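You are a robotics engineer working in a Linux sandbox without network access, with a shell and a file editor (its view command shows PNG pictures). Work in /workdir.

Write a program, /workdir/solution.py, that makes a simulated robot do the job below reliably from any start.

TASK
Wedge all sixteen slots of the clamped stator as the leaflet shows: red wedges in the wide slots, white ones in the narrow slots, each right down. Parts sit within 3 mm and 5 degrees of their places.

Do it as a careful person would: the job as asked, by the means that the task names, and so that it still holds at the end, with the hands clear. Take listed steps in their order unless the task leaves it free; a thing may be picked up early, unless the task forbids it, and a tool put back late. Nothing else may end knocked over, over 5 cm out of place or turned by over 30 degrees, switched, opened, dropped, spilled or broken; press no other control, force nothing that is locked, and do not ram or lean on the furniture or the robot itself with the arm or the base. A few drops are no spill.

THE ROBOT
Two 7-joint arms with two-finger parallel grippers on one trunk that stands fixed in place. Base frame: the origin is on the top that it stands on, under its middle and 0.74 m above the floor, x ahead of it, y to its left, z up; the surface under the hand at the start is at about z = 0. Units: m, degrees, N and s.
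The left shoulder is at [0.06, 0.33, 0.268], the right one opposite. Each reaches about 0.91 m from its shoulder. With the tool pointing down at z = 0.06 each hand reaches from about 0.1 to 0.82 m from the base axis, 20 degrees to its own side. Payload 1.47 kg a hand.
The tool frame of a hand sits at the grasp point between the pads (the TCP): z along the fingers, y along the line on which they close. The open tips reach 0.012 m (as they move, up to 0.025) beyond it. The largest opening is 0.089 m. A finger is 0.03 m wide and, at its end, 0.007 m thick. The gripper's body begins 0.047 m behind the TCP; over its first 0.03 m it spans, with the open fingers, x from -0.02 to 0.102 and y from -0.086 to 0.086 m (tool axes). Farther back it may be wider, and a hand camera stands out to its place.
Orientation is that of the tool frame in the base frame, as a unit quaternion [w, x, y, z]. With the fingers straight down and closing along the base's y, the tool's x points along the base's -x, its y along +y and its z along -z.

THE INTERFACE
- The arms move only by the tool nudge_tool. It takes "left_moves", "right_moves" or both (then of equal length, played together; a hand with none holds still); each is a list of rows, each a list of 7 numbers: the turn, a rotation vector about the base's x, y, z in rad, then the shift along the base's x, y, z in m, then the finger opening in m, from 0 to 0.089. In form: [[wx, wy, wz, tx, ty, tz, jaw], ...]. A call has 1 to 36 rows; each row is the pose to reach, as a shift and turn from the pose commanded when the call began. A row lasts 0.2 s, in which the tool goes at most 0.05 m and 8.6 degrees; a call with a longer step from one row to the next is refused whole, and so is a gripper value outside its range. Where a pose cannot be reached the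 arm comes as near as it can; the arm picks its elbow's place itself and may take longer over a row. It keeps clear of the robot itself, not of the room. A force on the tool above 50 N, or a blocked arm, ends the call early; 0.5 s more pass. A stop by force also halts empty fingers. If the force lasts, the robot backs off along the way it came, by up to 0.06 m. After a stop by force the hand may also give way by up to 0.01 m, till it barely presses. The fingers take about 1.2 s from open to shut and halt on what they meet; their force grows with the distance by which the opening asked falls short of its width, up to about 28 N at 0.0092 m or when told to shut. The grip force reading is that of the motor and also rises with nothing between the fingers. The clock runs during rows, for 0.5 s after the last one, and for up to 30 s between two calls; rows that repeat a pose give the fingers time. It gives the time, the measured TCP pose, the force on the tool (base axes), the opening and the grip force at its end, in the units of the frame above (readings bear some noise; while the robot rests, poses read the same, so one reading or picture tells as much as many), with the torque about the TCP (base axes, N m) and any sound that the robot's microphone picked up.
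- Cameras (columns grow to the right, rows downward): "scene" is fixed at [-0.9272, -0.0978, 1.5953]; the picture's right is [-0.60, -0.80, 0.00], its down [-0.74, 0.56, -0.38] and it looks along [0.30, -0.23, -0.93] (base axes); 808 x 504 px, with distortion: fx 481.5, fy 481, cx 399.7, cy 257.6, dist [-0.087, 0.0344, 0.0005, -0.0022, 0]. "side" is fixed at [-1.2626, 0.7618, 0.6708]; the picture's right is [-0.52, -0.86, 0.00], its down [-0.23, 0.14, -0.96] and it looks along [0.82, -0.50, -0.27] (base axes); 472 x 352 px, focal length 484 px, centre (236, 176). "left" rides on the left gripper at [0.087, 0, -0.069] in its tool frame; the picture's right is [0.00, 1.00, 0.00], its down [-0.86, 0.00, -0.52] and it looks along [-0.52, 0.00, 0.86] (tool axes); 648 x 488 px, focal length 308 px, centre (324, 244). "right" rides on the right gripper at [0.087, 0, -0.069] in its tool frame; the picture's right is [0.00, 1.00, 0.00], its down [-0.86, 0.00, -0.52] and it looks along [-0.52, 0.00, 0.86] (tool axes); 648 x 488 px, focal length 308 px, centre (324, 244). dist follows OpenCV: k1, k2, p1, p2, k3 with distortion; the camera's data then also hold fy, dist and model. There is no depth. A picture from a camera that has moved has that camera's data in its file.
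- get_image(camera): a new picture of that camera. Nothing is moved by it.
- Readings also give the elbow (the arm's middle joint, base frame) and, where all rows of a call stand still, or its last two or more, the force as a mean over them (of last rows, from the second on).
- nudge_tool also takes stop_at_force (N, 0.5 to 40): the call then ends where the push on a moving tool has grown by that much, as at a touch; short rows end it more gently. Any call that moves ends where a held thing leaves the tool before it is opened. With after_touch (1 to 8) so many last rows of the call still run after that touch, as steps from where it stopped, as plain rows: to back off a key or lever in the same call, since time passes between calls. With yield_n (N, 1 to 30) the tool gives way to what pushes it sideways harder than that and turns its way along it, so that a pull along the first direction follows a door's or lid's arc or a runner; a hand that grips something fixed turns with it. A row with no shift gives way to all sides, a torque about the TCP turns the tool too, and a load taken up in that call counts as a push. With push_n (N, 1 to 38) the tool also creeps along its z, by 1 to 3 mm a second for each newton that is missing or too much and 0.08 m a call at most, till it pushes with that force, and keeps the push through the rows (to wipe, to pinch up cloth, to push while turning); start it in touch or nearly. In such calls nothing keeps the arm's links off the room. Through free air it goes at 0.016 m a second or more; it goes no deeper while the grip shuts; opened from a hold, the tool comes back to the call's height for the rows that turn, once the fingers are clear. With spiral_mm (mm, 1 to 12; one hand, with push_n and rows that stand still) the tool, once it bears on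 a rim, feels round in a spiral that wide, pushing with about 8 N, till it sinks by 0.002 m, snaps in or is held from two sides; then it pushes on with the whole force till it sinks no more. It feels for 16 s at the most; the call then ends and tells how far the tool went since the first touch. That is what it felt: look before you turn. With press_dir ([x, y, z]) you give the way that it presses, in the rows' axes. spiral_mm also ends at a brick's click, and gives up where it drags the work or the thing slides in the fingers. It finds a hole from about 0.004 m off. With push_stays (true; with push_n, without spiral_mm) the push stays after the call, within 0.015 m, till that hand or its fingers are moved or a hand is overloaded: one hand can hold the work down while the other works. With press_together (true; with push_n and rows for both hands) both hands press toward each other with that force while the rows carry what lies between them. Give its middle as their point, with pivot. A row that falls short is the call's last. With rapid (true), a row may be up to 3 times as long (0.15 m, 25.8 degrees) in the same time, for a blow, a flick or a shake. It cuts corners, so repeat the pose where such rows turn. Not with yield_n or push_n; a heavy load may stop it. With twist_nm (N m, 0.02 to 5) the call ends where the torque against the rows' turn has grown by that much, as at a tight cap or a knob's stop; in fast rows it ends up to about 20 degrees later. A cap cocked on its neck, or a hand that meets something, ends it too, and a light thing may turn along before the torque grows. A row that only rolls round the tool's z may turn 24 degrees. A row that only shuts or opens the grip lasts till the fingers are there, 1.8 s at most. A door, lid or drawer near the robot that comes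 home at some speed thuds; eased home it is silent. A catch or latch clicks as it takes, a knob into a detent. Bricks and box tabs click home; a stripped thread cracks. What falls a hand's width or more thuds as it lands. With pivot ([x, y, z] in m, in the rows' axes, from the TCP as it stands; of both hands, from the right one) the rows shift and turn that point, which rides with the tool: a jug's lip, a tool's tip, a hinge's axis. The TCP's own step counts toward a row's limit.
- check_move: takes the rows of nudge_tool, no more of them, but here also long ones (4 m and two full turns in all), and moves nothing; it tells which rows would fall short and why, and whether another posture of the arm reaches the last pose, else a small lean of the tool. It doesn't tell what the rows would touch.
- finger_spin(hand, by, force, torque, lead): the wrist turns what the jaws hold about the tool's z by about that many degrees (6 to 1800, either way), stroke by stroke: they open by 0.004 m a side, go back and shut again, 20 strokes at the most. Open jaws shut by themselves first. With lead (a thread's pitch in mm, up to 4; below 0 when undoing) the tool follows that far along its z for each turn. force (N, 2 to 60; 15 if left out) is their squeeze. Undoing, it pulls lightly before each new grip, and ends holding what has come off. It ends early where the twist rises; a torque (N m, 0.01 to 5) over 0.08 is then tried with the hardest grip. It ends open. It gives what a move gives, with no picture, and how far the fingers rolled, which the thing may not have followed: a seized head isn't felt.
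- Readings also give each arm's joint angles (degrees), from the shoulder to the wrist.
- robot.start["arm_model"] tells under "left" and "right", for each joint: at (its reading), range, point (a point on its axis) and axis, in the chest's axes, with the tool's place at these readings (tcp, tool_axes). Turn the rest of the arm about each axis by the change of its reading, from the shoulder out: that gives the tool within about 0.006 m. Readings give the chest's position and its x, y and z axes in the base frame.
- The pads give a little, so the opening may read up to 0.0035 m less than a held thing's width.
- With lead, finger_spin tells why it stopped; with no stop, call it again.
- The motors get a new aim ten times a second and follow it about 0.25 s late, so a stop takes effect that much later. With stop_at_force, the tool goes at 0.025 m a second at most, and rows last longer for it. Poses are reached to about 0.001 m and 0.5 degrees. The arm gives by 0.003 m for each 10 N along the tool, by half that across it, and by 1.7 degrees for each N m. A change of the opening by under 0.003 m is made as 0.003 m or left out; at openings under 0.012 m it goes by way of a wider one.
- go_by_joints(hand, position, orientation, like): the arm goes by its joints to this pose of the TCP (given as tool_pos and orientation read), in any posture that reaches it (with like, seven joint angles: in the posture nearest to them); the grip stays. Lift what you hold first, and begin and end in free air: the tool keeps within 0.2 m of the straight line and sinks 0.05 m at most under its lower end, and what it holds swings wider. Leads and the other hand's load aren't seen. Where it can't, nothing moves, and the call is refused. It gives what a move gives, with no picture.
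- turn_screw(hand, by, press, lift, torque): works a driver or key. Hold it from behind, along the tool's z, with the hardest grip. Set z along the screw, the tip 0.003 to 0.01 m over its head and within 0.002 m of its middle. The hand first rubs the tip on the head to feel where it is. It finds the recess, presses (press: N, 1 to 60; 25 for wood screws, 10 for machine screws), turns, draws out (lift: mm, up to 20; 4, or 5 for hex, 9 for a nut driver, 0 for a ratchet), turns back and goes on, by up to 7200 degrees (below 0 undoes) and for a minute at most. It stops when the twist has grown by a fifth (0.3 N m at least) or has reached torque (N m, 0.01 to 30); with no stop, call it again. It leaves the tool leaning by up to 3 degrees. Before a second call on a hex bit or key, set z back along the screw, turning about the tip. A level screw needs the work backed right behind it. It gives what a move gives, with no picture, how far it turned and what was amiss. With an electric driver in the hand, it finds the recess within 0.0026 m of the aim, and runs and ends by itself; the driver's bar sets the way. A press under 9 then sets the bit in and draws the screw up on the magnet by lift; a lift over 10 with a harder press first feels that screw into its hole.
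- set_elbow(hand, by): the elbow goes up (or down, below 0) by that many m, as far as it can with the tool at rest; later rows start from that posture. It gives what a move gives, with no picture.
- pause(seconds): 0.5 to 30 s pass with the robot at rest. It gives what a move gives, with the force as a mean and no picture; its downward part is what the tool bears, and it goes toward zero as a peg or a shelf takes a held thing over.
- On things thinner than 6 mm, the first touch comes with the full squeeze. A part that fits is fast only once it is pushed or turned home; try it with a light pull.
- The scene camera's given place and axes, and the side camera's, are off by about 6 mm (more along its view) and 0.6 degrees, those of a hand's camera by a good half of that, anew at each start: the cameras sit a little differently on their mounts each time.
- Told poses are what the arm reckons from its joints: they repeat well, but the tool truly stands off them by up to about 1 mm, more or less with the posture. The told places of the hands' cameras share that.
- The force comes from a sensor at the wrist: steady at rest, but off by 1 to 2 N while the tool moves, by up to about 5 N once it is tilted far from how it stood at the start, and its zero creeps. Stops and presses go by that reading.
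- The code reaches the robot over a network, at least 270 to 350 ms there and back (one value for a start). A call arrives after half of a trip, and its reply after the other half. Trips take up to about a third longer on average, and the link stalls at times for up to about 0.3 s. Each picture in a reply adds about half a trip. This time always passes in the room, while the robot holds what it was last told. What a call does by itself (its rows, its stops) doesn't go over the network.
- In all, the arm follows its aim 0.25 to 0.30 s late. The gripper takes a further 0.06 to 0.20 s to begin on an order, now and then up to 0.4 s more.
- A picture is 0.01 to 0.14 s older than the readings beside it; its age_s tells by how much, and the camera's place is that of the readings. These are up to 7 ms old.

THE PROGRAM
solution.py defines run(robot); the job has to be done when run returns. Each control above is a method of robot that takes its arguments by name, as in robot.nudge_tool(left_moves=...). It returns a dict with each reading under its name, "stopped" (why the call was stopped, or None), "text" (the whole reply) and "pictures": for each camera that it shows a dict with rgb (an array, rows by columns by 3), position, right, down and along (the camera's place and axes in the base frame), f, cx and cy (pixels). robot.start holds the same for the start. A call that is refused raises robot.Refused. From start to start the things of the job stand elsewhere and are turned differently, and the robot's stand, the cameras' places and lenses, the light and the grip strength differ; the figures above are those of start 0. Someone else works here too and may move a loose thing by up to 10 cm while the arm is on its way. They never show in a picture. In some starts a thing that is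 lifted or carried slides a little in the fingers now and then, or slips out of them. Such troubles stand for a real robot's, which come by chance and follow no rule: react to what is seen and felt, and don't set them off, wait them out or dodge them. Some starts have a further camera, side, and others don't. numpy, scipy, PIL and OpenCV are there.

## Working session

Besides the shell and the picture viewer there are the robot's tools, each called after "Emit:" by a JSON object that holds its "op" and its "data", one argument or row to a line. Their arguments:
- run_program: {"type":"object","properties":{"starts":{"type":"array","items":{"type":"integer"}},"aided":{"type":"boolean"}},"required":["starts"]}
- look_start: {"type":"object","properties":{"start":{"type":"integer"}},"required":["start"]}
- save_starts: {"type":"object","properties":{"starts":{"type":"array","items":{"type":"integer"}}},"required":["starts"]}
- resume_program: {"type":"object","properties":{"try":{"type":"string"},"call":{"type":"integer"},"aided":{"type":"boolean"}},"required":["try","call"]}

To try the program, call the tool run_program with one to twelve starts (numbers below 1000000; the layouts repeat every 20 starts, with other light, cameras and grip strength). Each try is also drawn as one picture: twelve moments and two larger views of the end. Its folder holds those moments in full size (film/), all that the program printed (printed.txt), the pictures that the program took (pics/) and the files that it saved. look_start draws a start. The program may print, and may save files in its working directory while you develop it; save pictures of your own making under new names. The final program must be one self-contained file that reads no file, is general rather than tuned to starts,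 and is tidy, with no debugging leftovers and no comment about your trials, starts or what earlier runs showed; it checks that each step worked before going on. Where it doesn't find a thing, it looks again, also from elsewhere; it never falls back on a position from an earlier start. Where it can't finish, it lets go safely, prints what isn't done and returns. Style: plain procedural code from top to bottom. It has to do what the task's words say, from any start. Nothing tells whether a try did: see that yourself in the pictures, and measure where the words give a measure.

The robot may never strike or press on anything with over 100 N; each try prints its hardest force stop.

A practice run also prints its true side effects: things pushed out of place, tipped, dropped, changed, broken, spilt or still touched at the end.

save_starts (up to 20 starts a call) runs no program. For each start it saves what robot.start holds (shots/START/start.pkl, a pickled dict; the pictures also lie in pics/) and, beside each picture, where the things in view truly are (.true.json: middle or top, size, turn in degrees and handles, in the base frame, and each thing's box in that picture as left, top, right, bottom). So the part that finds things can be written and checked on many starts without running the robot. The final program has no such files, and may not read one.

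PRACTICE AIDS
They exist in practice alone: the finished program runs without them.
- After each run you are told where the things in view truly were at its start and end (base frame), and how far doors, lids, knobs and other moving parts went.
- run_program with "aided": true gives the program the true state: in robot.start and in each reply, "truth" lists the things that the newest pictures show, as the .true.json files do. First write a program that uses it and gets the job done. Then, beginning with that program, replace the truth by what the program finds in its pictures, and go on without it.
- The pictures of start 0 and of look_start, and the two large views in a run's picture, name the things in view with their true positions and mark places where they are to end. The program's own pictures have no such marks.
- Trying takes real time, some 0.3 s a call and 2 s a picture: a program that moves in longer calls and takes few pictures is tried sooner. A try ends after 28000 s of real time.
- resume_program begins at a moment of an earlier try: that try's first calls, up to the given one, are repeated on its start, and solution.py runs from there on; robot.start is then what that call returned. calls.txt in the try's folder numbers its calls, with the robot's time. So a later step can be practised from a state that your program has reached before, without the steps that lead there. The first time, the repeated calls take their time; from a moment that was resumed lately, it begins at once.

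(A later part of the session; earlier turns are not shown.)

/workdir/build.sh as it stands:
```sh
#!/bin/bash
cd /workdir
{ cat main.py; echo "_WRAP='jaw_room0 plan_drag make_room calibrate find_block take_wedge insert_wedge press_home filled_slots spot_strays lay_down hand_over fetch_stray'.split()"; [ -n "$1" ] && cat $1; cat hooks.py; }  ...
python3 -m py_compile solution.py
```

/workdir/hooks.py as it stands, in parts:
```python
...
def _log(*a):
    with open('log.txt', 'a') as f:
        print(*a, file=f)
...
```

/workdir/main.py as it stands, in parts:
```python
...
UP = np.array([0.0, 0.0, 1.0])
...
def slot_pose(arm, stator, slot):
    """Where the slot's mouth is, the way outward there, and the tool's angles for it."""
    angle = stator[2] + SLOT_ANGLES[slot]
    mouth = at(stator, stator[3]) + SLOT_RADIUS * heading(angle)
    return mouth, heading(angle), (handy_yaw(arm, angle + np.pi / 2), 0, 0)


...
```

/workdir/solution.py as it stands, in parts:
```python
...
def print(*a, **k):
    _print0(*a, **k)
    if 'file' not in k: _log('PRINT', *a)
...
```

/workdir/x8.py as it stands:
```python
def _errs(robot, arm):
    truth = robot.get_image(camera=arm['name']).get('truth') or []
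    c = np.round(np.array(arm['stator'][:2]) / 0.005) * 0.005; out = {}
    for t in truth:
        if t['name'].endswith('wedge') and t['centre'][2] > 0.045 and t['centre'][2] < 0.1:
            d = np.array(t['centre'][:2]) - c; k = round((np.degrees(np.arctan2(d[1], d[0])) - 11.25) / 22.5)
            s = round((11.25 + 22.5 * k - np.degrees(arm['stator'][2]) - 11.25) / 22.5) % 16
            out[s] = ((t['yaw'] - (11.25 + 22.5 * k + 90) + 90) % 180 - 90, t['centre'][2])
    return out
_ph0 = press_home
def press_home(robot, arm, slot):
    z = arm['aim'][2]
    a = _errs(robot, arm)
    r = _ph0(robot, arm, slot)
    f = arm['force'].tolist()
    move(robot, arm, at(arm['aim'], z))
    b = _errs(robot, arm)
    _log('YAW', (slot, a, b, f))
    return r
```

```bash
cd /workdir && cp main.py solution.py && cat > t36.py <<'E'
import glob,ast,sys,numpy as np
A=[];B=[]
for f in sorted(glob.glob(f'runs/{sys.argv[1]}_*/log.txt')):
    H={}
    for l in open(f):
        if l.startswith('YAW'):
            slot,a,b,F=eval(l[4:].replace('np.float64',''))
            for d in (a,b):
                for k,v in d.items(): H.setdefault(k,[]).append(v)
            if slot%4 in (1,2) and slot in a and slot in b: A.append(a[slot][0]); B.append(b[slot][0])
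    if len(sys.argv)>2:
        print(f[5:17])
        for k in sorted(H):
            if k%4 in (1,2): print('  ',k,H[k][0][1],' '.join(f'{v[0]:.2f}' for i,v in enumerate(H[k]) if i<2 or v[0]!=H[k][i-1][0]))
print('released',np.sort(np.abs(A))[::-1][:12],np.std(A),len(A)); print('pressed',np.sort(np.abs(B))[::-1][:12],np.std(B))
E
python3 t36.py 026 v
```

```text
026_start102
   1 0.052 0.25 0.25
   2 0.052 -0.25 -0.25
   5 0.052 -0.75 -0.75
   6 0.052 2.75 -0.25
   9 0.052 0.25 0.25
   10 0.052 0.75 0.75
   13 0.052 -0.75 -0.75
   14 0.052 -3.25 -3.25
026_start106
   1 0.052 0.25 0.25
   2 0.052 -0.25 -0.25
   5 0.052 -0.75 -0.75
   6 0.052 -1.25 -1.25
   9 0.052 -0.75 -0.75
   10 0.052 1.75 1.75
   13 0.052 2.25 2.25
   14 0.052 -3.25 -3.25
026_start34/
   1 0.052 -0.75 -0.75
   2 0.052 2.75 2.75
   5 0.052 0.25 0.25
   6 0.052 -2.25 -1.25
   9 0.052 0.25 0.25
   10 0.052 -0.25 -0.25
   13 0.052 -1.75 -1.75
   14 0.052 0.75 0.75
026_start54/
   1 0.052 0.25 0.25
   2 0.052 -0.25 -0.25
   5 0.052 0.25 0.25
   6 0.052 0.75 0.75
   9 0.052 0.25 0.25
   10 0.052 0.75 0.75
   13 0.052 2.25 2.25 1.25
   14 0.052 0.75 0.75
released [3.25 3.25 2.75 2.75 2.25 2.25 2.25 1.75 1.75 1.25 0.75 0.75] 1.430349061418226 32
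pressed [3.25 3.25 2.75 2.25 2.25 1.75 1.75 1.25 1.25 0.75 0.75 0.75] 1.3046641090717563
```

```bash
cd /workdir && cat x8.py > x9.py && cat >> x9.py <<'E'
_mv0 = move
_C = {'n': 0}
def move(robot, arm, *stops, **k):
    if len(stops) == 2 and np.ndim(stops[0]) == 0 and stops[0] == 0.013:
        _C['n'] += 1
        d = np.radians([6, -6, 9, -9][_C['n'] % 4]); y = arm['angles'][0]
        _mv0(robot, arm, [*arm['aim'], y + d], rest=3)
        _log('HELD', round(np.degrees(d)), _errs(robot, arm))
        _mv0(robot, arm, 0.013, rest=2)
        _mv0(robot, arm, [*arm['aim'], y])
    return _mv0(robot, arm, *stops, **k)
E
./build.sh x9.py
```

```text
(no output)
```

Emit:
{"op": "run_program", "data": {
  "starts": [34,106],
  "aided": true
}}

```text
start 34: the program ran to its end; ended at 766 s after 346 calls; force stops 0; side effects: none; picture: runs/027_start34/film.png
truly, at the start (base frame, m): wide wedge middle [0.163, 0.264, 0.026], turned -103.0 degrees; wide wedge middle [0.154, 0.227, 0.026], turned -103.0 degrees; narrow wedge middle [0.186, -0.187, 0.026], turned -94.0 degrees; narrow wedge middle [0.183, -0.225, 0.026], turned -94.0 degrees; wide wedge middle [0.198, 0.256, 0.026], turned -103.0 degrees; wide wedge middle [0.189, 0.219, 0.026], turned -103.0 degrees; narrow wedge middle [0.221, -0.189, 0.026], turned -94.0 degrees; narrow wedge middle [0.219, -0.227, 0.026], turned -94.0 degrees; wide wedge middle [0.233, 0.248, 0.026], turned -103.0 degrees; wide wedge middle [0.225, 0.211, 0.026], turned -103.0 degrees; narrow wedge middle [0.257, -0.192, 0.026], turned -94.0 degrees; narrow wedge middle [0.255, -0.23, 0.026], turned -94.0 degrees; wide wedge middle [0.268, 0.24, 0.026], turned -103.0 degrees; wide wedge middle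 [0.26, 0.203, 0.026], turned -103.0 degrees; narrow wedge middle [0.293, -0.195, 0.026], turned -94.0 degrees; narrow wedge middle [0.291, -0.232, 0.026], turned -94.0 degrees
truly, at the end (base frame, m): wide wedge middle [0.262, 0.003, 0.052], turned -101.0 degrees; wide wedge middle [0.232, -0.027, 0.052], turned 10.0 degrees; narrow wedge middle [0.204, -0.021, 0.052], turned -34.0 degrees; narrow wedge middle [0.256, -0.011, 0.052], turned 59.0 degrees; wide wedge middle [0.218, -0.027, 0.052], turned -11.0 degrees; wide wedge middle [0.188, 0.003, 0.052], turned -79.0 degrees; narrow wedge middle [0.194, -0.011, 0.052], turned -59.0 degrees; narrow wedge middle [0.246, -0.021, 0.052], turned -149.0 degrees; wide wedge middle [0.189, 0.017, 0.052], turned -101.0 degrees; wide wedge middle [0.218, 0.047, 0.052], turned 12.0 degrees; narrow wedge middle [0.204, 0.041, 0.052], turned -146.0 degrees; narrow wedge middle [0.194, 0.031, 0.052], turned -126.0 degrees; wide wedge middle [0.232, 0.047, 0.052], turned -13.0 degrees; wide wedge middle [0.262, 0.018, 0.052], turned -79.0 degrees; narrow wedge middle [0.256, 0.031, 0.052], turned -56.0 degrees; narrow wedge middle [0.246, 0.041, 0.052], turned -34.0 degrees
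All eight red wedges are in and down.
All eight white wedges are in and down.

start 106: the program ran to its end; ended at 702 s after 336 calls; force stops 0; side effects: none; picture: runs/027_start106/film.png
truly, at the start (base frame, m): wide wedge middle [0.261, 0.22, 0.026], turned -99.0 degrees; wide wedge middle [0.256, 0.183, 0.026], turned -99.0 degrees; wide wedge middle [0.297, 0.215, 0.026], turned -99.0 degrees; wide wedge middle [0.291, 0.177, 0.026], turned -99.0 degrees; wide wedge middle [0.332, 0.209, 0.026], turned -99.0 degrees; wide wedge middle [0.327, 0.172, 0.026], turned -99.0 degrees; narrow wedge middle [0.233, -0.11, 0.026], turned -99.0 degrees; narrow wedge middle [0.228, -0.147, 0.026], turned -99.0 degrees; wide wedge middle [0.368, 0.204, 0.026], turned -99.0 degrees; wide wedge middle [0.362, 0.167, 0.026], turned -99.0 degrees; narrow wedge middle [0.269, -0.115, 0.026], turned -99.0 degrees; narrow wedge middle [0.263, -0.153, 0.026], turned -99.0 degrees; stator leaflet middle [0.553, 0.013, 0.133], turned -82.0 degrees; narrow wedge block middle [0.213, -0.126, 0.009], turned -99.0 degrees; wide wedge block middle [0.312, 0.193, 0.009], turned -99.0 degrees; spinner nut middle [0.302, 0.322, 0.012], turned -90.0 degrees
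truly, at the end (base frame, m): wide wedge middle [0.362, 0.003, 0.052], turned -102.0 degrees; wide wedge middle [0.332, -0.026, 0.052], turned 11.0 degrees; narrow wedge middle [0.294, -0.011, 0.052], turned -55.0 degrees; narrow wedge middle [0.356, -0.011, 0.052], turned -127.0 degrees; wide wedge middle [0.318, -0.026, 0.052], turned -11.0 degrees; wide wedge middle [0.288, 0.003, 0.052], turned -78.0 degrees; narrow wedge middle [0.294, 0.031, 0.052], turned -124.0 degrees; narrow wedge middle [0.346, -0.021, 0.052], turned -146.0 degrees; wide wedge middle [0.288, 0.018, 0.052], turned -102.0 degrees; wide wedge middle [0.317, 0.047, 0.052], turned 11.0 degrees; narrow wedge middle [0.346, 0.041, 0.052], turned -35.0 degrees; narrow wedge middle [0.304, -0.021, 0.052], turned -34.0 degrees; wide wedge middle [0.332, 0.047, 0.052], turned -12.0 degrees; wide wedge middle [0.362, 0.017, 0.052], turned -79.0 degrees; narrow wedge middle [0.356, 0.031, 0.052], turned -55.0 degrees; narrow wedge middle [0.304, 0.041, 0.052], turned -146.0 degrees
All eight red wedges are in and down.
All eight white wedges are in and down.
```

```bash
cd /workdir && cp main.py solution.py && python3 - <<'E'
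import glob,re
for f in sorted(glob.glob('runs/027_*/log.txt')):
    for l in open(f):
        if l.startswith('HELD'):
            d=l.split()[1]; h=eval(l.split(' ',2)[2].replace('np.float64',''))
        if l.startswith('YAW'):
            slot,a,b,F=eval(l[4:].replace('np.float64',''))
            print('red' if slot%4 in (0,3) else 'wht',slot,'hand',d,'held',h.get(slot),'released',a.get(slot))
E
```

```text
red 0 hand -6 held (-5.25, 0.076) released (-0.25, 0.052)
red 3 hand 9 held (7.25, 0.076) released (-0.75, 0.052)
red 4 hand -9 held (-7.25, 0.075) released (-0.25, 0.052)
red 7 hand 6 held (5.25, 0.076) released (-0.75, 0.052)
red 8 hand -6 held (-5.25, 0.076) released (0.75, 0.052)
red 11 hand 9 held (7.25, 0.076) released (-2.75, 0.052)
red 12 hand -9 held (-8.25, 0.076) released (-1.25, 0.052)
red 15 hand 6 held (5.25, 0.076) released (-0.75, 0.052)
wht 1 hand -6 held (-5.75, 0.076) released (1.25, 0.052)
wht 2 hand 9 held (8.75, 0.075) released (-1.25, 0.052)
wht 5 hand -9 held (-8.75, 0.075) released (0.25, 0.052)
wht 6 hand 6 held (5.75, 0.075) released (0.75, 0.052)
wht 9 hand -6 held (-5.75, 0.075) released (1.25, 0.052)
wht 10 hand 9 held (8.75, 0.076) released (-0.25, 0.052)
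wht 13 hand -9 held (-8.75, 0.076) released (0.25, 0.052)
wht 14 hand 6 held (5.75, 0.076) released (-3.25, 0.052)
red 0 hand -6 held (-5.25, 0.077) released (-0.25, 0.052)
red 3 hand 9 held (7.25, 0.076) released (-1.75, 0.052)
red 4 hand -9 held (-7.25, 0.076) released (0.75, 0.052)
red 7 hand 6 held (5.25, 0.076) released (1.25, 0.052)
red 8 hand -6 held (-5.25, 0.076) released (-0.25, 0.052)
red 11 hand 9 held (7.25, 0.076) released (0.25, 0.052)
red 12 hand -9 held (-7.25, 0.076) released (-1.25, 0.052)
red 15 hand 6 held (5.25, 0.076) released (0.25, 0.052)
wht 1 hand -6 held (-5.75, 0.077) released (0.25, 0.052)
wht 2 hand 9 held (7.75, 0.076) released (-0.25, 0.052)
wht 5 hand -9 held (-8.75, 0.076) released (0.25, 0.052)
wht 6 hand 6 held (5.75, 0.076) released (-2.25, 0.052)
wht 9 hand -6 held (-5.75, 0.076) released (-2.75, 0.052)
wht 10 hand 9 held (8.75, 0.076) released (-0.25, 0.052)
wht 13 hand -9 held (-8.75, 0.077) released (-2.75, 0.052)
wht 14 hand 6 held (5.75, 0.076) released (2.75, 0.052)
```

```bash
cd /workdir && cat > x10.py <<'E'
_ph1 = press_home
def press_home(robot, arm, slot):
    r = _ph1(robot, arm, slot)
    mouth, out, _ = slot_pose(arm, arm['stator'], slot)
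    way = 1 if round(arm['stator'][0], 1) < 0.31 and arm['stator'][0] < 0.3 else -1
    pressed = arm['pos'] - 0.0012 * UP
    move(robot, arm, pressed, pressed + way * 0.002 * out, step=0.001)
    _log('WIPE', way, arm['force'], arm['force'] @ out)
    return r
E
cat x8.py >> x10.py; ./build.sh x10.py
```

```text
(no output)
```

Emit:
{"op": "run_program", "data": {
  "starts": [34,102,101,106,105,108],
  "aided": true
}}

```text
start 34: the program ran to its end; ended at 718 s after 298 calls; force stops 0; side effects: none; picture: runs/028_start34/film.png
truly, at the start (base frame, m): wide wedge middle [0.163, 0.264, 0.026], turned -103.0 degrees; wide wedge middle [0.154, 0.227, 0.026], turned -103.0 degrees; narrow wedge middle [0.186, -0.187, 0.026], turned -94.0 degrees; narrow wedge middle [0.183, -0.225, 0.026], turned -94.0 degrees; wide wedge middle [0.198, 0.256, 0.026], turned -103.0 degrees; wide wedge middle [0.189, 0.219, 0.026], turned -103.0 degrees; narrow wedge middle [0.221, -0.189, 0.026], turned -94.0 degrees; narrow wedge middle [0.219, -0.227, 0.026], turned -94.0 degrees; wide wedge middle [0.233, 0.248, 0.026], turned -103.0 degrees; wide wedge middle [0.225, 0.211, 0.026], turned -103.0 degrees; narrow wedge middle [0.257, -0.192, 0.026], turned -94.0 degrees; narrow wedge middle [0.255, -0.23, 0.026], turned -94.0 degrees; wide wedge middle [0.268, 0.24, 0.026], turned -103.0 degrees; wide wedge middle [0.26, 0.203, 0.026], turned -103.0 degrees; narrow wedge middle [0.293, -0.195, 0.026], turned -94.0 degrees; narrow wedge middle [0.291, -0.232, 0.026], turned -94.0 degrees
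truly, at the end (base frame, m): wide wedge middle [0.262, 0.003, 0.052], turned -101.0 degrees; wide wedge middle [0.232, -0.027, 0.052], turned 11.0 degrees; narrow wedge middle [0.204, -0.021, 0.052], turned -33.0 degrees; narrow wedge middle [0.256, -0.011, 0.052], turned 56.0 degrees; wide wedge middle [0.218, -0.027, 0.052], turned -11.0 degrees; wide wedge middle [0.188, 0.003, 0.052], turned -79.0 degrees; narrow wedge middle [0.194, -0.01, 0.052], turned -56.0 degrees; narrow wedge middle [0.246, -0.021, 0.052], turned -146.0 degrees; wide wedge middle [0.188, 0.017, 0.052], turned -101.0 degrees; wide wedge middle [0.218, 0.047, 0.052], turned 11.0 degrees; narrow wedge middle [0.204, 0.041, 0.052], turned -147.0 degrees; narrow wedge middle [0.194, 0.031, 0.052], turned -124.0 degrees; wide wedge middle [0.232, 0.047, 0.052], turned -12.0 degrees; wide wedge middle [0.262, 0.017, 0.052], turned -79.0 degrees; narrow wedge middle [0.256, 0.031, 0.052], turned -56.0 degrees; narrow wedge middle [0.245, 0.041, 0.052], turned -33.0 degrees
All eight red wedges are in and down.
All eight white wedges are in and down.

start 102: the program ran to its end; ended at 673 s after 294 calls; force stops 0; side effects: none; picture: runs/028_start102/film.png
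truly, at the start (base frame, m): wide wedge middle [0.169, 0.203, 0.026], turned -117.0 degrees; wide wedge middle [0.152, 0.169, 0.026], turned -117.0 degrees; wide wedge middle [0.201, 0.187, 0.026], turned -117.0 degrees; wide wedge middle [0.184, 0.153, 0.026], turned -117.0 degrees; wide wedge middle [0.234, 0.171, 0.026], turned -117.0 degrees; wide wedge middle [0.216, 0.137, 0.026], turned -117.0 degrees; wide wedge middle [0.266, 0.155, 0.026], turned -117.0 degrees; wide wedge middle [0.249, 0.121, 0.026], turned -117.0 degrees; narrow wedge middle [0.245, -0.201, 0.026], turned -83.0 degrees; narrow wedge middle [0.25, -0.239, 0.026], turned -83.0 degrees; stator leaflet middle [0.509, -0.143, 0.133], turned -88.0 degrees; wide wedge block middle [0.209, 0.162, 0.009], turned -117.0 degrees; spinner nut middle [0.252, 0.272, 0.012], turned -90.0 degrees; narrow wedge block middle [0.194, -0.227, 0.009], turned -83.0 degrees; small thumb nut middle [0.195, 0.287, 0.007], turned -90.0 degrees; fan impeller middle [0.352, 0.365, 0.011], turned -90.0 degrees
truly, at the end (base frame, m): wide wedge middle [0.312, -0.047, 0.052], turned -101.0 degrees; wide wedge middle [0.282, -0.076, 0.052], turned 11.0 degrees; narrow wedge middle [0.296, -0.071, 0.052], turned -146.0 degrees; narrow wedge middle [0.306, -0.061, 0.052], turned -124.0 degrees; wide wedge middle [0.268, -0.077, 0.052], turned -11.0 degrees; wide wedge middle [0.238, -0.047, 0.052], turned -78.0 degrees; narrow wedge middle [0.244, -0.061, 0.052], turned -56.0 degrees; narrow wedge middle [0.254, -0.071, 0.052], turned -34.0 degrees; wide wedge middle [0.239, -0.033, 0.052], turned -101.0 degrees; wide wedge middle [0.268, -0.003, 0.052], turned 11.0 degrees; narrow wedge middle [0.255, -0.009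, 0.052], turned -146.0 degrees; narrow wedge middle [0.244, -0.019, 0.052], turned -124.0 degrees; wide wedge middle [0.282, -0.003, 0.052], turned -11.0 degrees; wide wedge middle [0.312, -0.032, 0.052], turned -79.0 degrees; narrow wedge middle [0.306, -0.019, 0.052], turned -56.0 degrees; narrow wedge middle [0.296, -0.009, 0.052], turned -34.0 degrees
All eight red wedges are in and down.
All eight white wedges are in and down.

start 101: the program ran to its end; ended at 743 s after 302 calls; force stops 0; side effects: none; picture: runs/028_start101/film.png
truly, at the start (base frame, m): wide wedge middle [0.257, 0.187, 0.026], turned -109.0 degrees; wide wedge middle [0.245, 0.151, 0.026], turned -109.0 degrees; wide wedge middle [0.291, 0.176, 0.026], turned -109.0 degrees; wide wedge middle [0.279, 0.14, 0.026], turned -109.0 degrees; narrow wedge middle [0.214, -0.206, 0.026], turned -127.0 degrees; narrow wedge middle [0.191, -0.237, 0.026], turned -127.0 degrees; wide wedge middle [0.325, 0.164, 0.026], turned -109.0 degrees; wide wedge middle [0.313, 0.128, 0.026], turned -109.0 degrees; narrow wedge middle [0.22, -0.258, 0.026], turned -127.0 degrees; wide wedge middle [0.359, 0.153, 0.026], turned -109.0 degrees; wide wedge middle [0.347, 0.117, 0.026], turned -109.0 degrees; narrow wedge middle [0.272, -0.249, 0.026], turned -127.0 degrees; narrow wedge middle [0.249, -0.28, 0.026], turned -127.0 degrees; wide wedge block middle [0.302, 0.152, 0.009], turned -109.0 degrees; stator leaflet middle [0.462, -0.157, 0.133], turned -89.0 degrees; spinner nut middle [0.252, 0.272, 0.012], turned -90.0 degrees
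truly, at the end (base frame, m): wide wedge middle [0.311, -0.047, 0.052], turned -100.0 degrees; wide wedge middle [0.282, -0.077, 0.052], turned 12.0 degrees; narrow wedge middle [0.244, -0.061, 0.052], turned 124.0 degrees; narrow wedge middle [0.306, -0.061, 0.052], turned 59.0 degrees; wide wedge middle [0.268, -0.076, 0.052], turned -11.0 degrees; wide wedge middle [0.238, -0.047, 0.052], turned -80.0 degrees; narrow wedge middle [0.254, -0.009, 0.052], turned 35.0 degrees; narrow wedge middle [0.296, -0.071, 0.052], turned 34.0 degrees; wide wedge middle [0.238, -0.033, 0.052], turned -101.0 degrees; wide wedge middle [0.268, -0.003, 0.052], turned 12.0 degrees; narrow wedge middle [0.296, -0.009, 0.052], turned -35.0 degrees; narrow wedge middle [0.254, -0.071, 0.052], turned 146.0 degrees; wide wedge middle [0.282, -0.003, 0.052], turned -11.0 degrees; wide wedge middle [0.312, -0.033, 0.052], turned -79.0 degrees; narrow wedge middle [0.306, -0.019, 0.052], turned -56.0 degrees; narrow wedge middle [0.244, -0.019, 0.052], turned -124.0 degrees
All eight red wedges are in and down.
All eight white wedges are in and down.

start 106: the program ran to its end; ended at 668 s after 292 calls; force stops 0; side effects: none; picture: runs/028_start106/film.png
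truly, at the start (base frame, m): wide wedge middle [0.261, 0.22, 0.026], turned -99.0 degrees; wide wedge middle [0.256, 0.183, 0.026], turned -99.0 degrees; wide wedge middle [0.297, 0.215, 0.026], turned -99.0 degrees; wide wedge middle [0.291, 0.177, 0.026], turned -99.0 degrees; wide wedge middle [0.332, 0.209, 0.026], turned -99.0 degrees; wide wedge middle [0.327, 0.172, 0.026], turned -99.0 degrees; narrow wedge middle [0.233, -0.11, 0.026], turned -99.0 degrees; narrow wedge middle [0.228, -0.147, 0.026], turned -99.0 degrees; wide wedge middle [0.368, 0.204, 0.026], turned -99.0 degrees; wide wedge middle [0.362, 0.167, 0.026], turned -99.0 degrees; narrow wedge middle [0.269, -0.115, 0.026], turned -99.0 degrees; narrow wedge middle [0.263, -0.153, 0.026], turned -99.0 degrees; stator leaflet middle [0.553, 0.013, 0.133], turned -82.0 degrees; narrow wedge block middle [0.213, -0.126, 0.009], turned -99.0 degrees; wide wedge block middle [0.312, 0.193, 0.009], turned -99.0 degrees; spinner nut middle [0.302, 0.322, 0.012], turned -90.0 degrees
truly, at the end (base frame, m): wide wedge middle [0.362, 0.003, 0.052], turned -99.0 degrees; wide wedge middle [0.332, -0.027, 0.052], turned 12.0 degrees; narrow wedge middle [0.294, -0.011, 0.052], turned -56.0 degrees; narrow wedge middle [0.356, -0.01, 0.052], turned -123.0 degrees; wide wedge middle [0.318, -0.027, 0.052], turned -11.0 degrees; wide wedge middle [0.289, 0.003, 0.052], turned -79.0 degrees; narrow wedge middle [0.294, 0.031, 0.052], turned -126.0 degrees; narrow wedge middle [0.346, -0.021, 0.052], turned -144.0 degrees; wide wedge middle [0.289, 0.018, 0.052], turned -101.0 degrees; wide wedge middle [0.318, 0.047, 0.052], turned 11.0 degrees; narrow wedge middle [0.346, 0.041, 0.052], turned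 -34.0 degrees; narrow wedge middle [0.304, -0.021, 0.052], turned -33.0 degrees; wide wedge middle [0.332, 0.047, 0.052], turned -11.0 degrees; wide wedge middle [0.362, 0.018, 0.052], turned -79.0 degrees; narrow wedge middle [0.356, 0.031, 0.052], turned -59.0 degrees; narrow wedge middle [0.304, 0.041, 0.052], turned -145.0 degrees
All eight red wedges are in and down.
All eight white wedges are in and down.

start 105: the program ran to its end; ended at 2550 s after 961 calls; force stops 0; side effects: none; picture: runs/028_start105/film.png
truly, at the start (base frame, m): narrow wedge middle [0.331, -0.162, 0.026], turned -86.0 degrees; narrow wedge middle [0.333, -0.2, 0.026], turned -86.0 degrees; narrow wedge middle [0.366, -0.159, 0.026], turned -86.0 degrees; narrow wedge middle [0.369, -0.197, 0.026], turned -86.0 degrees; wide wedge middle [0.226, 0.174, 0.026], turned -79.0 degrees; narrow wedge middle [0.402, -0.157, 0.026], turned -86.0 degrees; narrow wedge middle [0.405, -0.195, 0.026], turned -86.0 degrees; wide wedge middle [0.254, 0.219, 0.026], turned -79.0 degrees; wide wedge middle [0.261, 0.181, 0.026], turned -79.0 degrees; narrow wedge middle [0.438, -0.154, 0.026], turned -86.0 degrees; narrow wedge middle [0.441, -0.192, 0.026], turned -86.0 degrees; narrow wedge block middle [0.386, -0.177, 0.009], turned -86.0 degrees; stator leaflet middle [0.597, -0.039, 0.133], turned -85.0 degrees; wide wedge block middle [0.204, 0.19, 0.009], turned -79.0 degrees; spinner nut middle [0.302, 0.322, 0.012], turned -90.0 degrees; small thumb nut middle [0.245, 0.337, 0.007], turned -90.0 degrees
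truly, at the end (base frame, m): wide wedge middle [0.332, -0.027, 0.052], turned -169.0 degrees; wide wedge middle [0.362, 0.003, 0.052], turned 79.0 degrees; narrow wedge middle [0.346, 0.042, 0.052], turned -34.0 degrees; narrow wedge middle [0.356, -0.011, 0.052], turned -124.0 degrees; wide wedge middle [0.318, 0.047, 0.052], turned -169.0 degrees; wide wedge middle [0.288, 0.003, 0.052], turned -79.0 degrees; narrow wedge middle [0.294, -0.011, 0.052], turned -57.0 degrees; narrow wedge middle [0.304, -0.021, 0.052], turned -34.0 degrees; wide wedge middle [0.318, -0.026, 0.052], turned -11.0 degrees; wide wedge middle [0.332, 0.047, 0.052], turned -10.0 degrees; narrow wedge middle [0.304, 0.041, 0.052], turned -146.0 degrees; narrow wedge middle [0.294, 0.031, 0.052], turned -123.0 degrees; wide wedge middle [0.289, 0.017, 0.052], turned -101.0 degrees; wide wedge middle [0.362, 0.018, 0.052], turned -79.0 degrees; narrow wedge middle [0.356, 0.031, 0.052], turned -56.0 degrees; narrow wedge middle [0.346, -0.021, 0.052], turned -146.0 degrees
All eight red wedges are in and down.
All eight white wedges are in and down.

start 108: the program ran to its end; ended at 689 s after 298 calls; force stops 0; side effects: none; picture: runs/028_start108/film.png
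truly, at the start (base frame, m): narrow wedge middle [0.233, -0.189, 0.026], turned -66.0 degrees; narrow wedge middle [0.248, -0.224, 0.026], turned -66.0 degrees; wide wedge middle [0.23, 0.163, 0.026], turned -83.0 degrees; narrow wedge middle [0.266, -0.175, 0.026], turned -66.0 degrees; narrow wedge middle [0.281, -0.209, 0.026], turned -66.0 degrees; wide wedge middle [0.261, 0.205, 0.026], turned -83.0 degrees; wide wedge middle [0.266, 0.168, 0.026], turned -83.0 degrees; narrow wedge middle [0.314, -0.195, 0.026], turned -66.0 degrees; wide wedge middle [0.296, 0.21, 0.026], turned -83.0 degrees; wide wedge middle [0.301, 0.172, 0.026], turned -83.0 degrees; narrow wedge middle [0.332, -0.145, 0.026], turned -66.0 degrees; narrow wedge middle [0.347, -0.18, 0.026], turned -66.0 degrees; stator leaflet middle [0.546, 0.065, 0.133], turned -86.0 degrees; spinner nut middle [0.302, 0.322, 0.012], turned -90.0 degrees; narrow wedge block middle [0.29, -0.185, 0.009], turned -66.0 degrees; wide wedge block middle [0.245, 0.184, 0.009], turned -83.0 degrees
truly, at the end (base frame, m): wide wedge middle [0.362, 0.003, 0.052], turned -101.0 degrees; wide wedge middle [0.318, -0.026, 0.052], turned -11.0 degrees; narrow wedge middle [0.346, -0.021, 0.052], turned -146.0 degrees; narrow wedge middle [0.356, -0.01, 0.052], turned -124.0 degrees; wide wedge middle [0.332, -0.027, 0.052], turned 9.0 degrees; wide wedge middle [0.289, 0.018, 0.052], turned -101.0 degrees; narrow wedge middle [0.294, -0.011, 0.052], turned -56.0 degrees; narrow wedge middle [0.304, -0.021, 0.052], turned -33.0 degrees; wide wedge middle [0.288, 0.003, 0.052], turned -80.0 degrees; wide wedge middle [0.318, 0.047, 0.052], turned 11.0 degrees; narrow wedge middle [0.304, 0.041, 0.052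], turned -146.0 degrees; narrow wedge middle [0.294, 0.031, 0.052], turned -124.0 degrees; wide wedge middle [0.332, 0.047, 0.052], turned -11.0 degrees; wide wedge middle [0.362, 0.018, 0.052], turned -79.0 degrees; narrow wedge middle [0.356, 0.031, 0.052], turned -56.0 degrees; narrow wedge middle [0.346, 0.041, 0.052], turned -31.0 degrees
All eight red wedges are in and down.
All eight white wedges are in and down.
```

```bash
cd /workdir && cp main.py solution.py && python3 - <<'E'
import glob,re
for f in sorted(glob.glob('runs/028_*/log.txt')):
    print(f[5:17]); out=[]
    for l in open(f):
        if l.startswith('WIPE'):
            m=re.match(r'WIPE (\S+) \[(.*)\] (\S+)',l); way=m.group(1); fz=float(m.group(2).split()[2]); fr=float(m.group(3))
        if l.startswith('YAW'):
            slot,a,b,F=eval(l[4:].replace('np.float64',''))
            if slot in a and slot in b: out.append(f"{a[slot][0]:.1f}>{b[slot][0]:.1f}({fz:.0f},{fr:.0f})")
    print(' ',way,' '.join(out))
E
./story 028_start105 | head -40
```

```text
028_start101
  1 -0.2>-0.2(4,-3) 0.2>0.2(4,-3) 1.8>0.8(4,-5) 0.2>0.2(2,-2) -1.2>-1.2(1,-5) 0.2>0.2(3,-1) 0.8>0.8(2,-2) 1.2>1.2(3,-2) 0.2>0.2(3,-2) -1.2>-1.2(3,-2) 2.2>1.2(3,-0) -0.2>-0.2(2,-1) -0.8>0.2(2,-1) -0.2>-0.2(3,-3) 0.2>0.2(6,-6) 2.8>2.8(5,-6)
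028_start102
  1 -0.2>-0.2(4,-2) -0.8>0.2(4,-4) 0.8>-0.2(3,-2) 0.2>0.2(2,-1) 1.8>0.8(2,-3) -0.8>0.2(2,-1) -1.2>-0.2(2,-1) 0.2>0.2(4,-2) 0.2>0.2(3,-3) -0.2>-0.2(3,-3) 0.2>0.2(3,-1) -0.2>-0.2(3,-1) 0.2>0.2(3,-1) -0.2>-0.2(4,-2) 0.2>0.2(4,-3) -0.2>-0.2(5,-6)
028_start105
  -1 -0.2>-0.2(2,1) 2.2>1.2(3,1) 1.2>0.2(0,0) -0.2>-0.2(3,2) -0.8>0.2(0,-1) 0.2>0.2(2,1) -0.2>-0.2(2,1) -0.2>-0.2(2,2) 0.2>0.2(1,1) 0.2>0.2(3,3) 0.8>0.8(3,3) -1.8>-1.8(2,2) -0.2>-0.2(3,2) -0.2>-0.2(3,-1) -0.2>-0.2(2,1) 0.2>0.2(3,1)
028_start106
  -1 1.8>0.8(3,1) -1.8>0.2(3,2) -0.2>-0.2(2,1) 1.2>0.2(0,-1) -0.2>-0.2(5,2) 0.2>0.2(0,0) 0.8>0.8(3,1) 3.2>2.2(3,1) -2.8>-2.8(2,2) -0.2>-0.2(2,2) 1.2>1.2(1,1) -2.2>-2.2(2,1) -0.8>0.2(2,1) 0.8>0.8(2,1) 3.2>3.2(2,1) 1.8>0.8(2,2)
028_start108
  -1 -0.2>-0.2(2,2) -0.8>-0.8(2,1) -0.2>-0.2(3,1) 0.2>0.2(1,-1) -1.2>-1.2(3,1) 0.2>0.2(1,0) -2.2>-2.2(3,2) 0.2>0.2(3,2) 0.2>0.2(3,0) 2.8>2.8(2,2) -0.8>0.2(3,2) -0.2>-0.2(3,2) 0.2>0.2(2,1) 0.8>0.8(2,1) -0.8>0.2(2,1) -0.2>-0.2(2,1)
028_start34/
  1 -1.2>-0.2(4,-3) -0.8>-0.8(4,-3) -0.2>-0.2(4,-3) 0.2>0.2(3,-1) -0.2>-0.2(3,-1) 0.2>0.2(2,-4) 0.8>0.8(3,-2) 0.2>0.2(4,-4) 0.2>0.2(3,-2) 0.8>0.8(2,-1) -0.8>-0.8(2,-3) -0.2>-0.2(2,-2) 0.2>0.2(3,-3) 0.8>0.8(4,-3) 0.2>0.2(4,-3) -0.2>-0.2(4,-4)
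```

```bash
cd /workdir; md5sum main.py solution.py; ls runs | tail -40; cat runs/025_start107/printed.txt | tail -30
```

```text
ed46468904f794821fb6ddf826b5529b  main.py
ed46468904f794821fb6ddf826b5529b  solution.py
023_start47
023_start48
023_start49
023_start52
023_start53
023_start55
024_start23
024_start44
024_start45
024_start47
024_start49
024_start50
024_start51
024_start54
024_start56
024_start57
024_start58
024_start59
025_start100
025_start101
025_start102
025_start103
025_start104
025_start105
025_start106
025_start107
025_start108
025_start109
026_start102
026_start106
026_start34
026_start54
027_start106
027_start34
028_start101
028_start102
028_start105
028_start106
028_start108
028_start34
All eight red wedges are in and down.
All eight white wedges are in and down.
```

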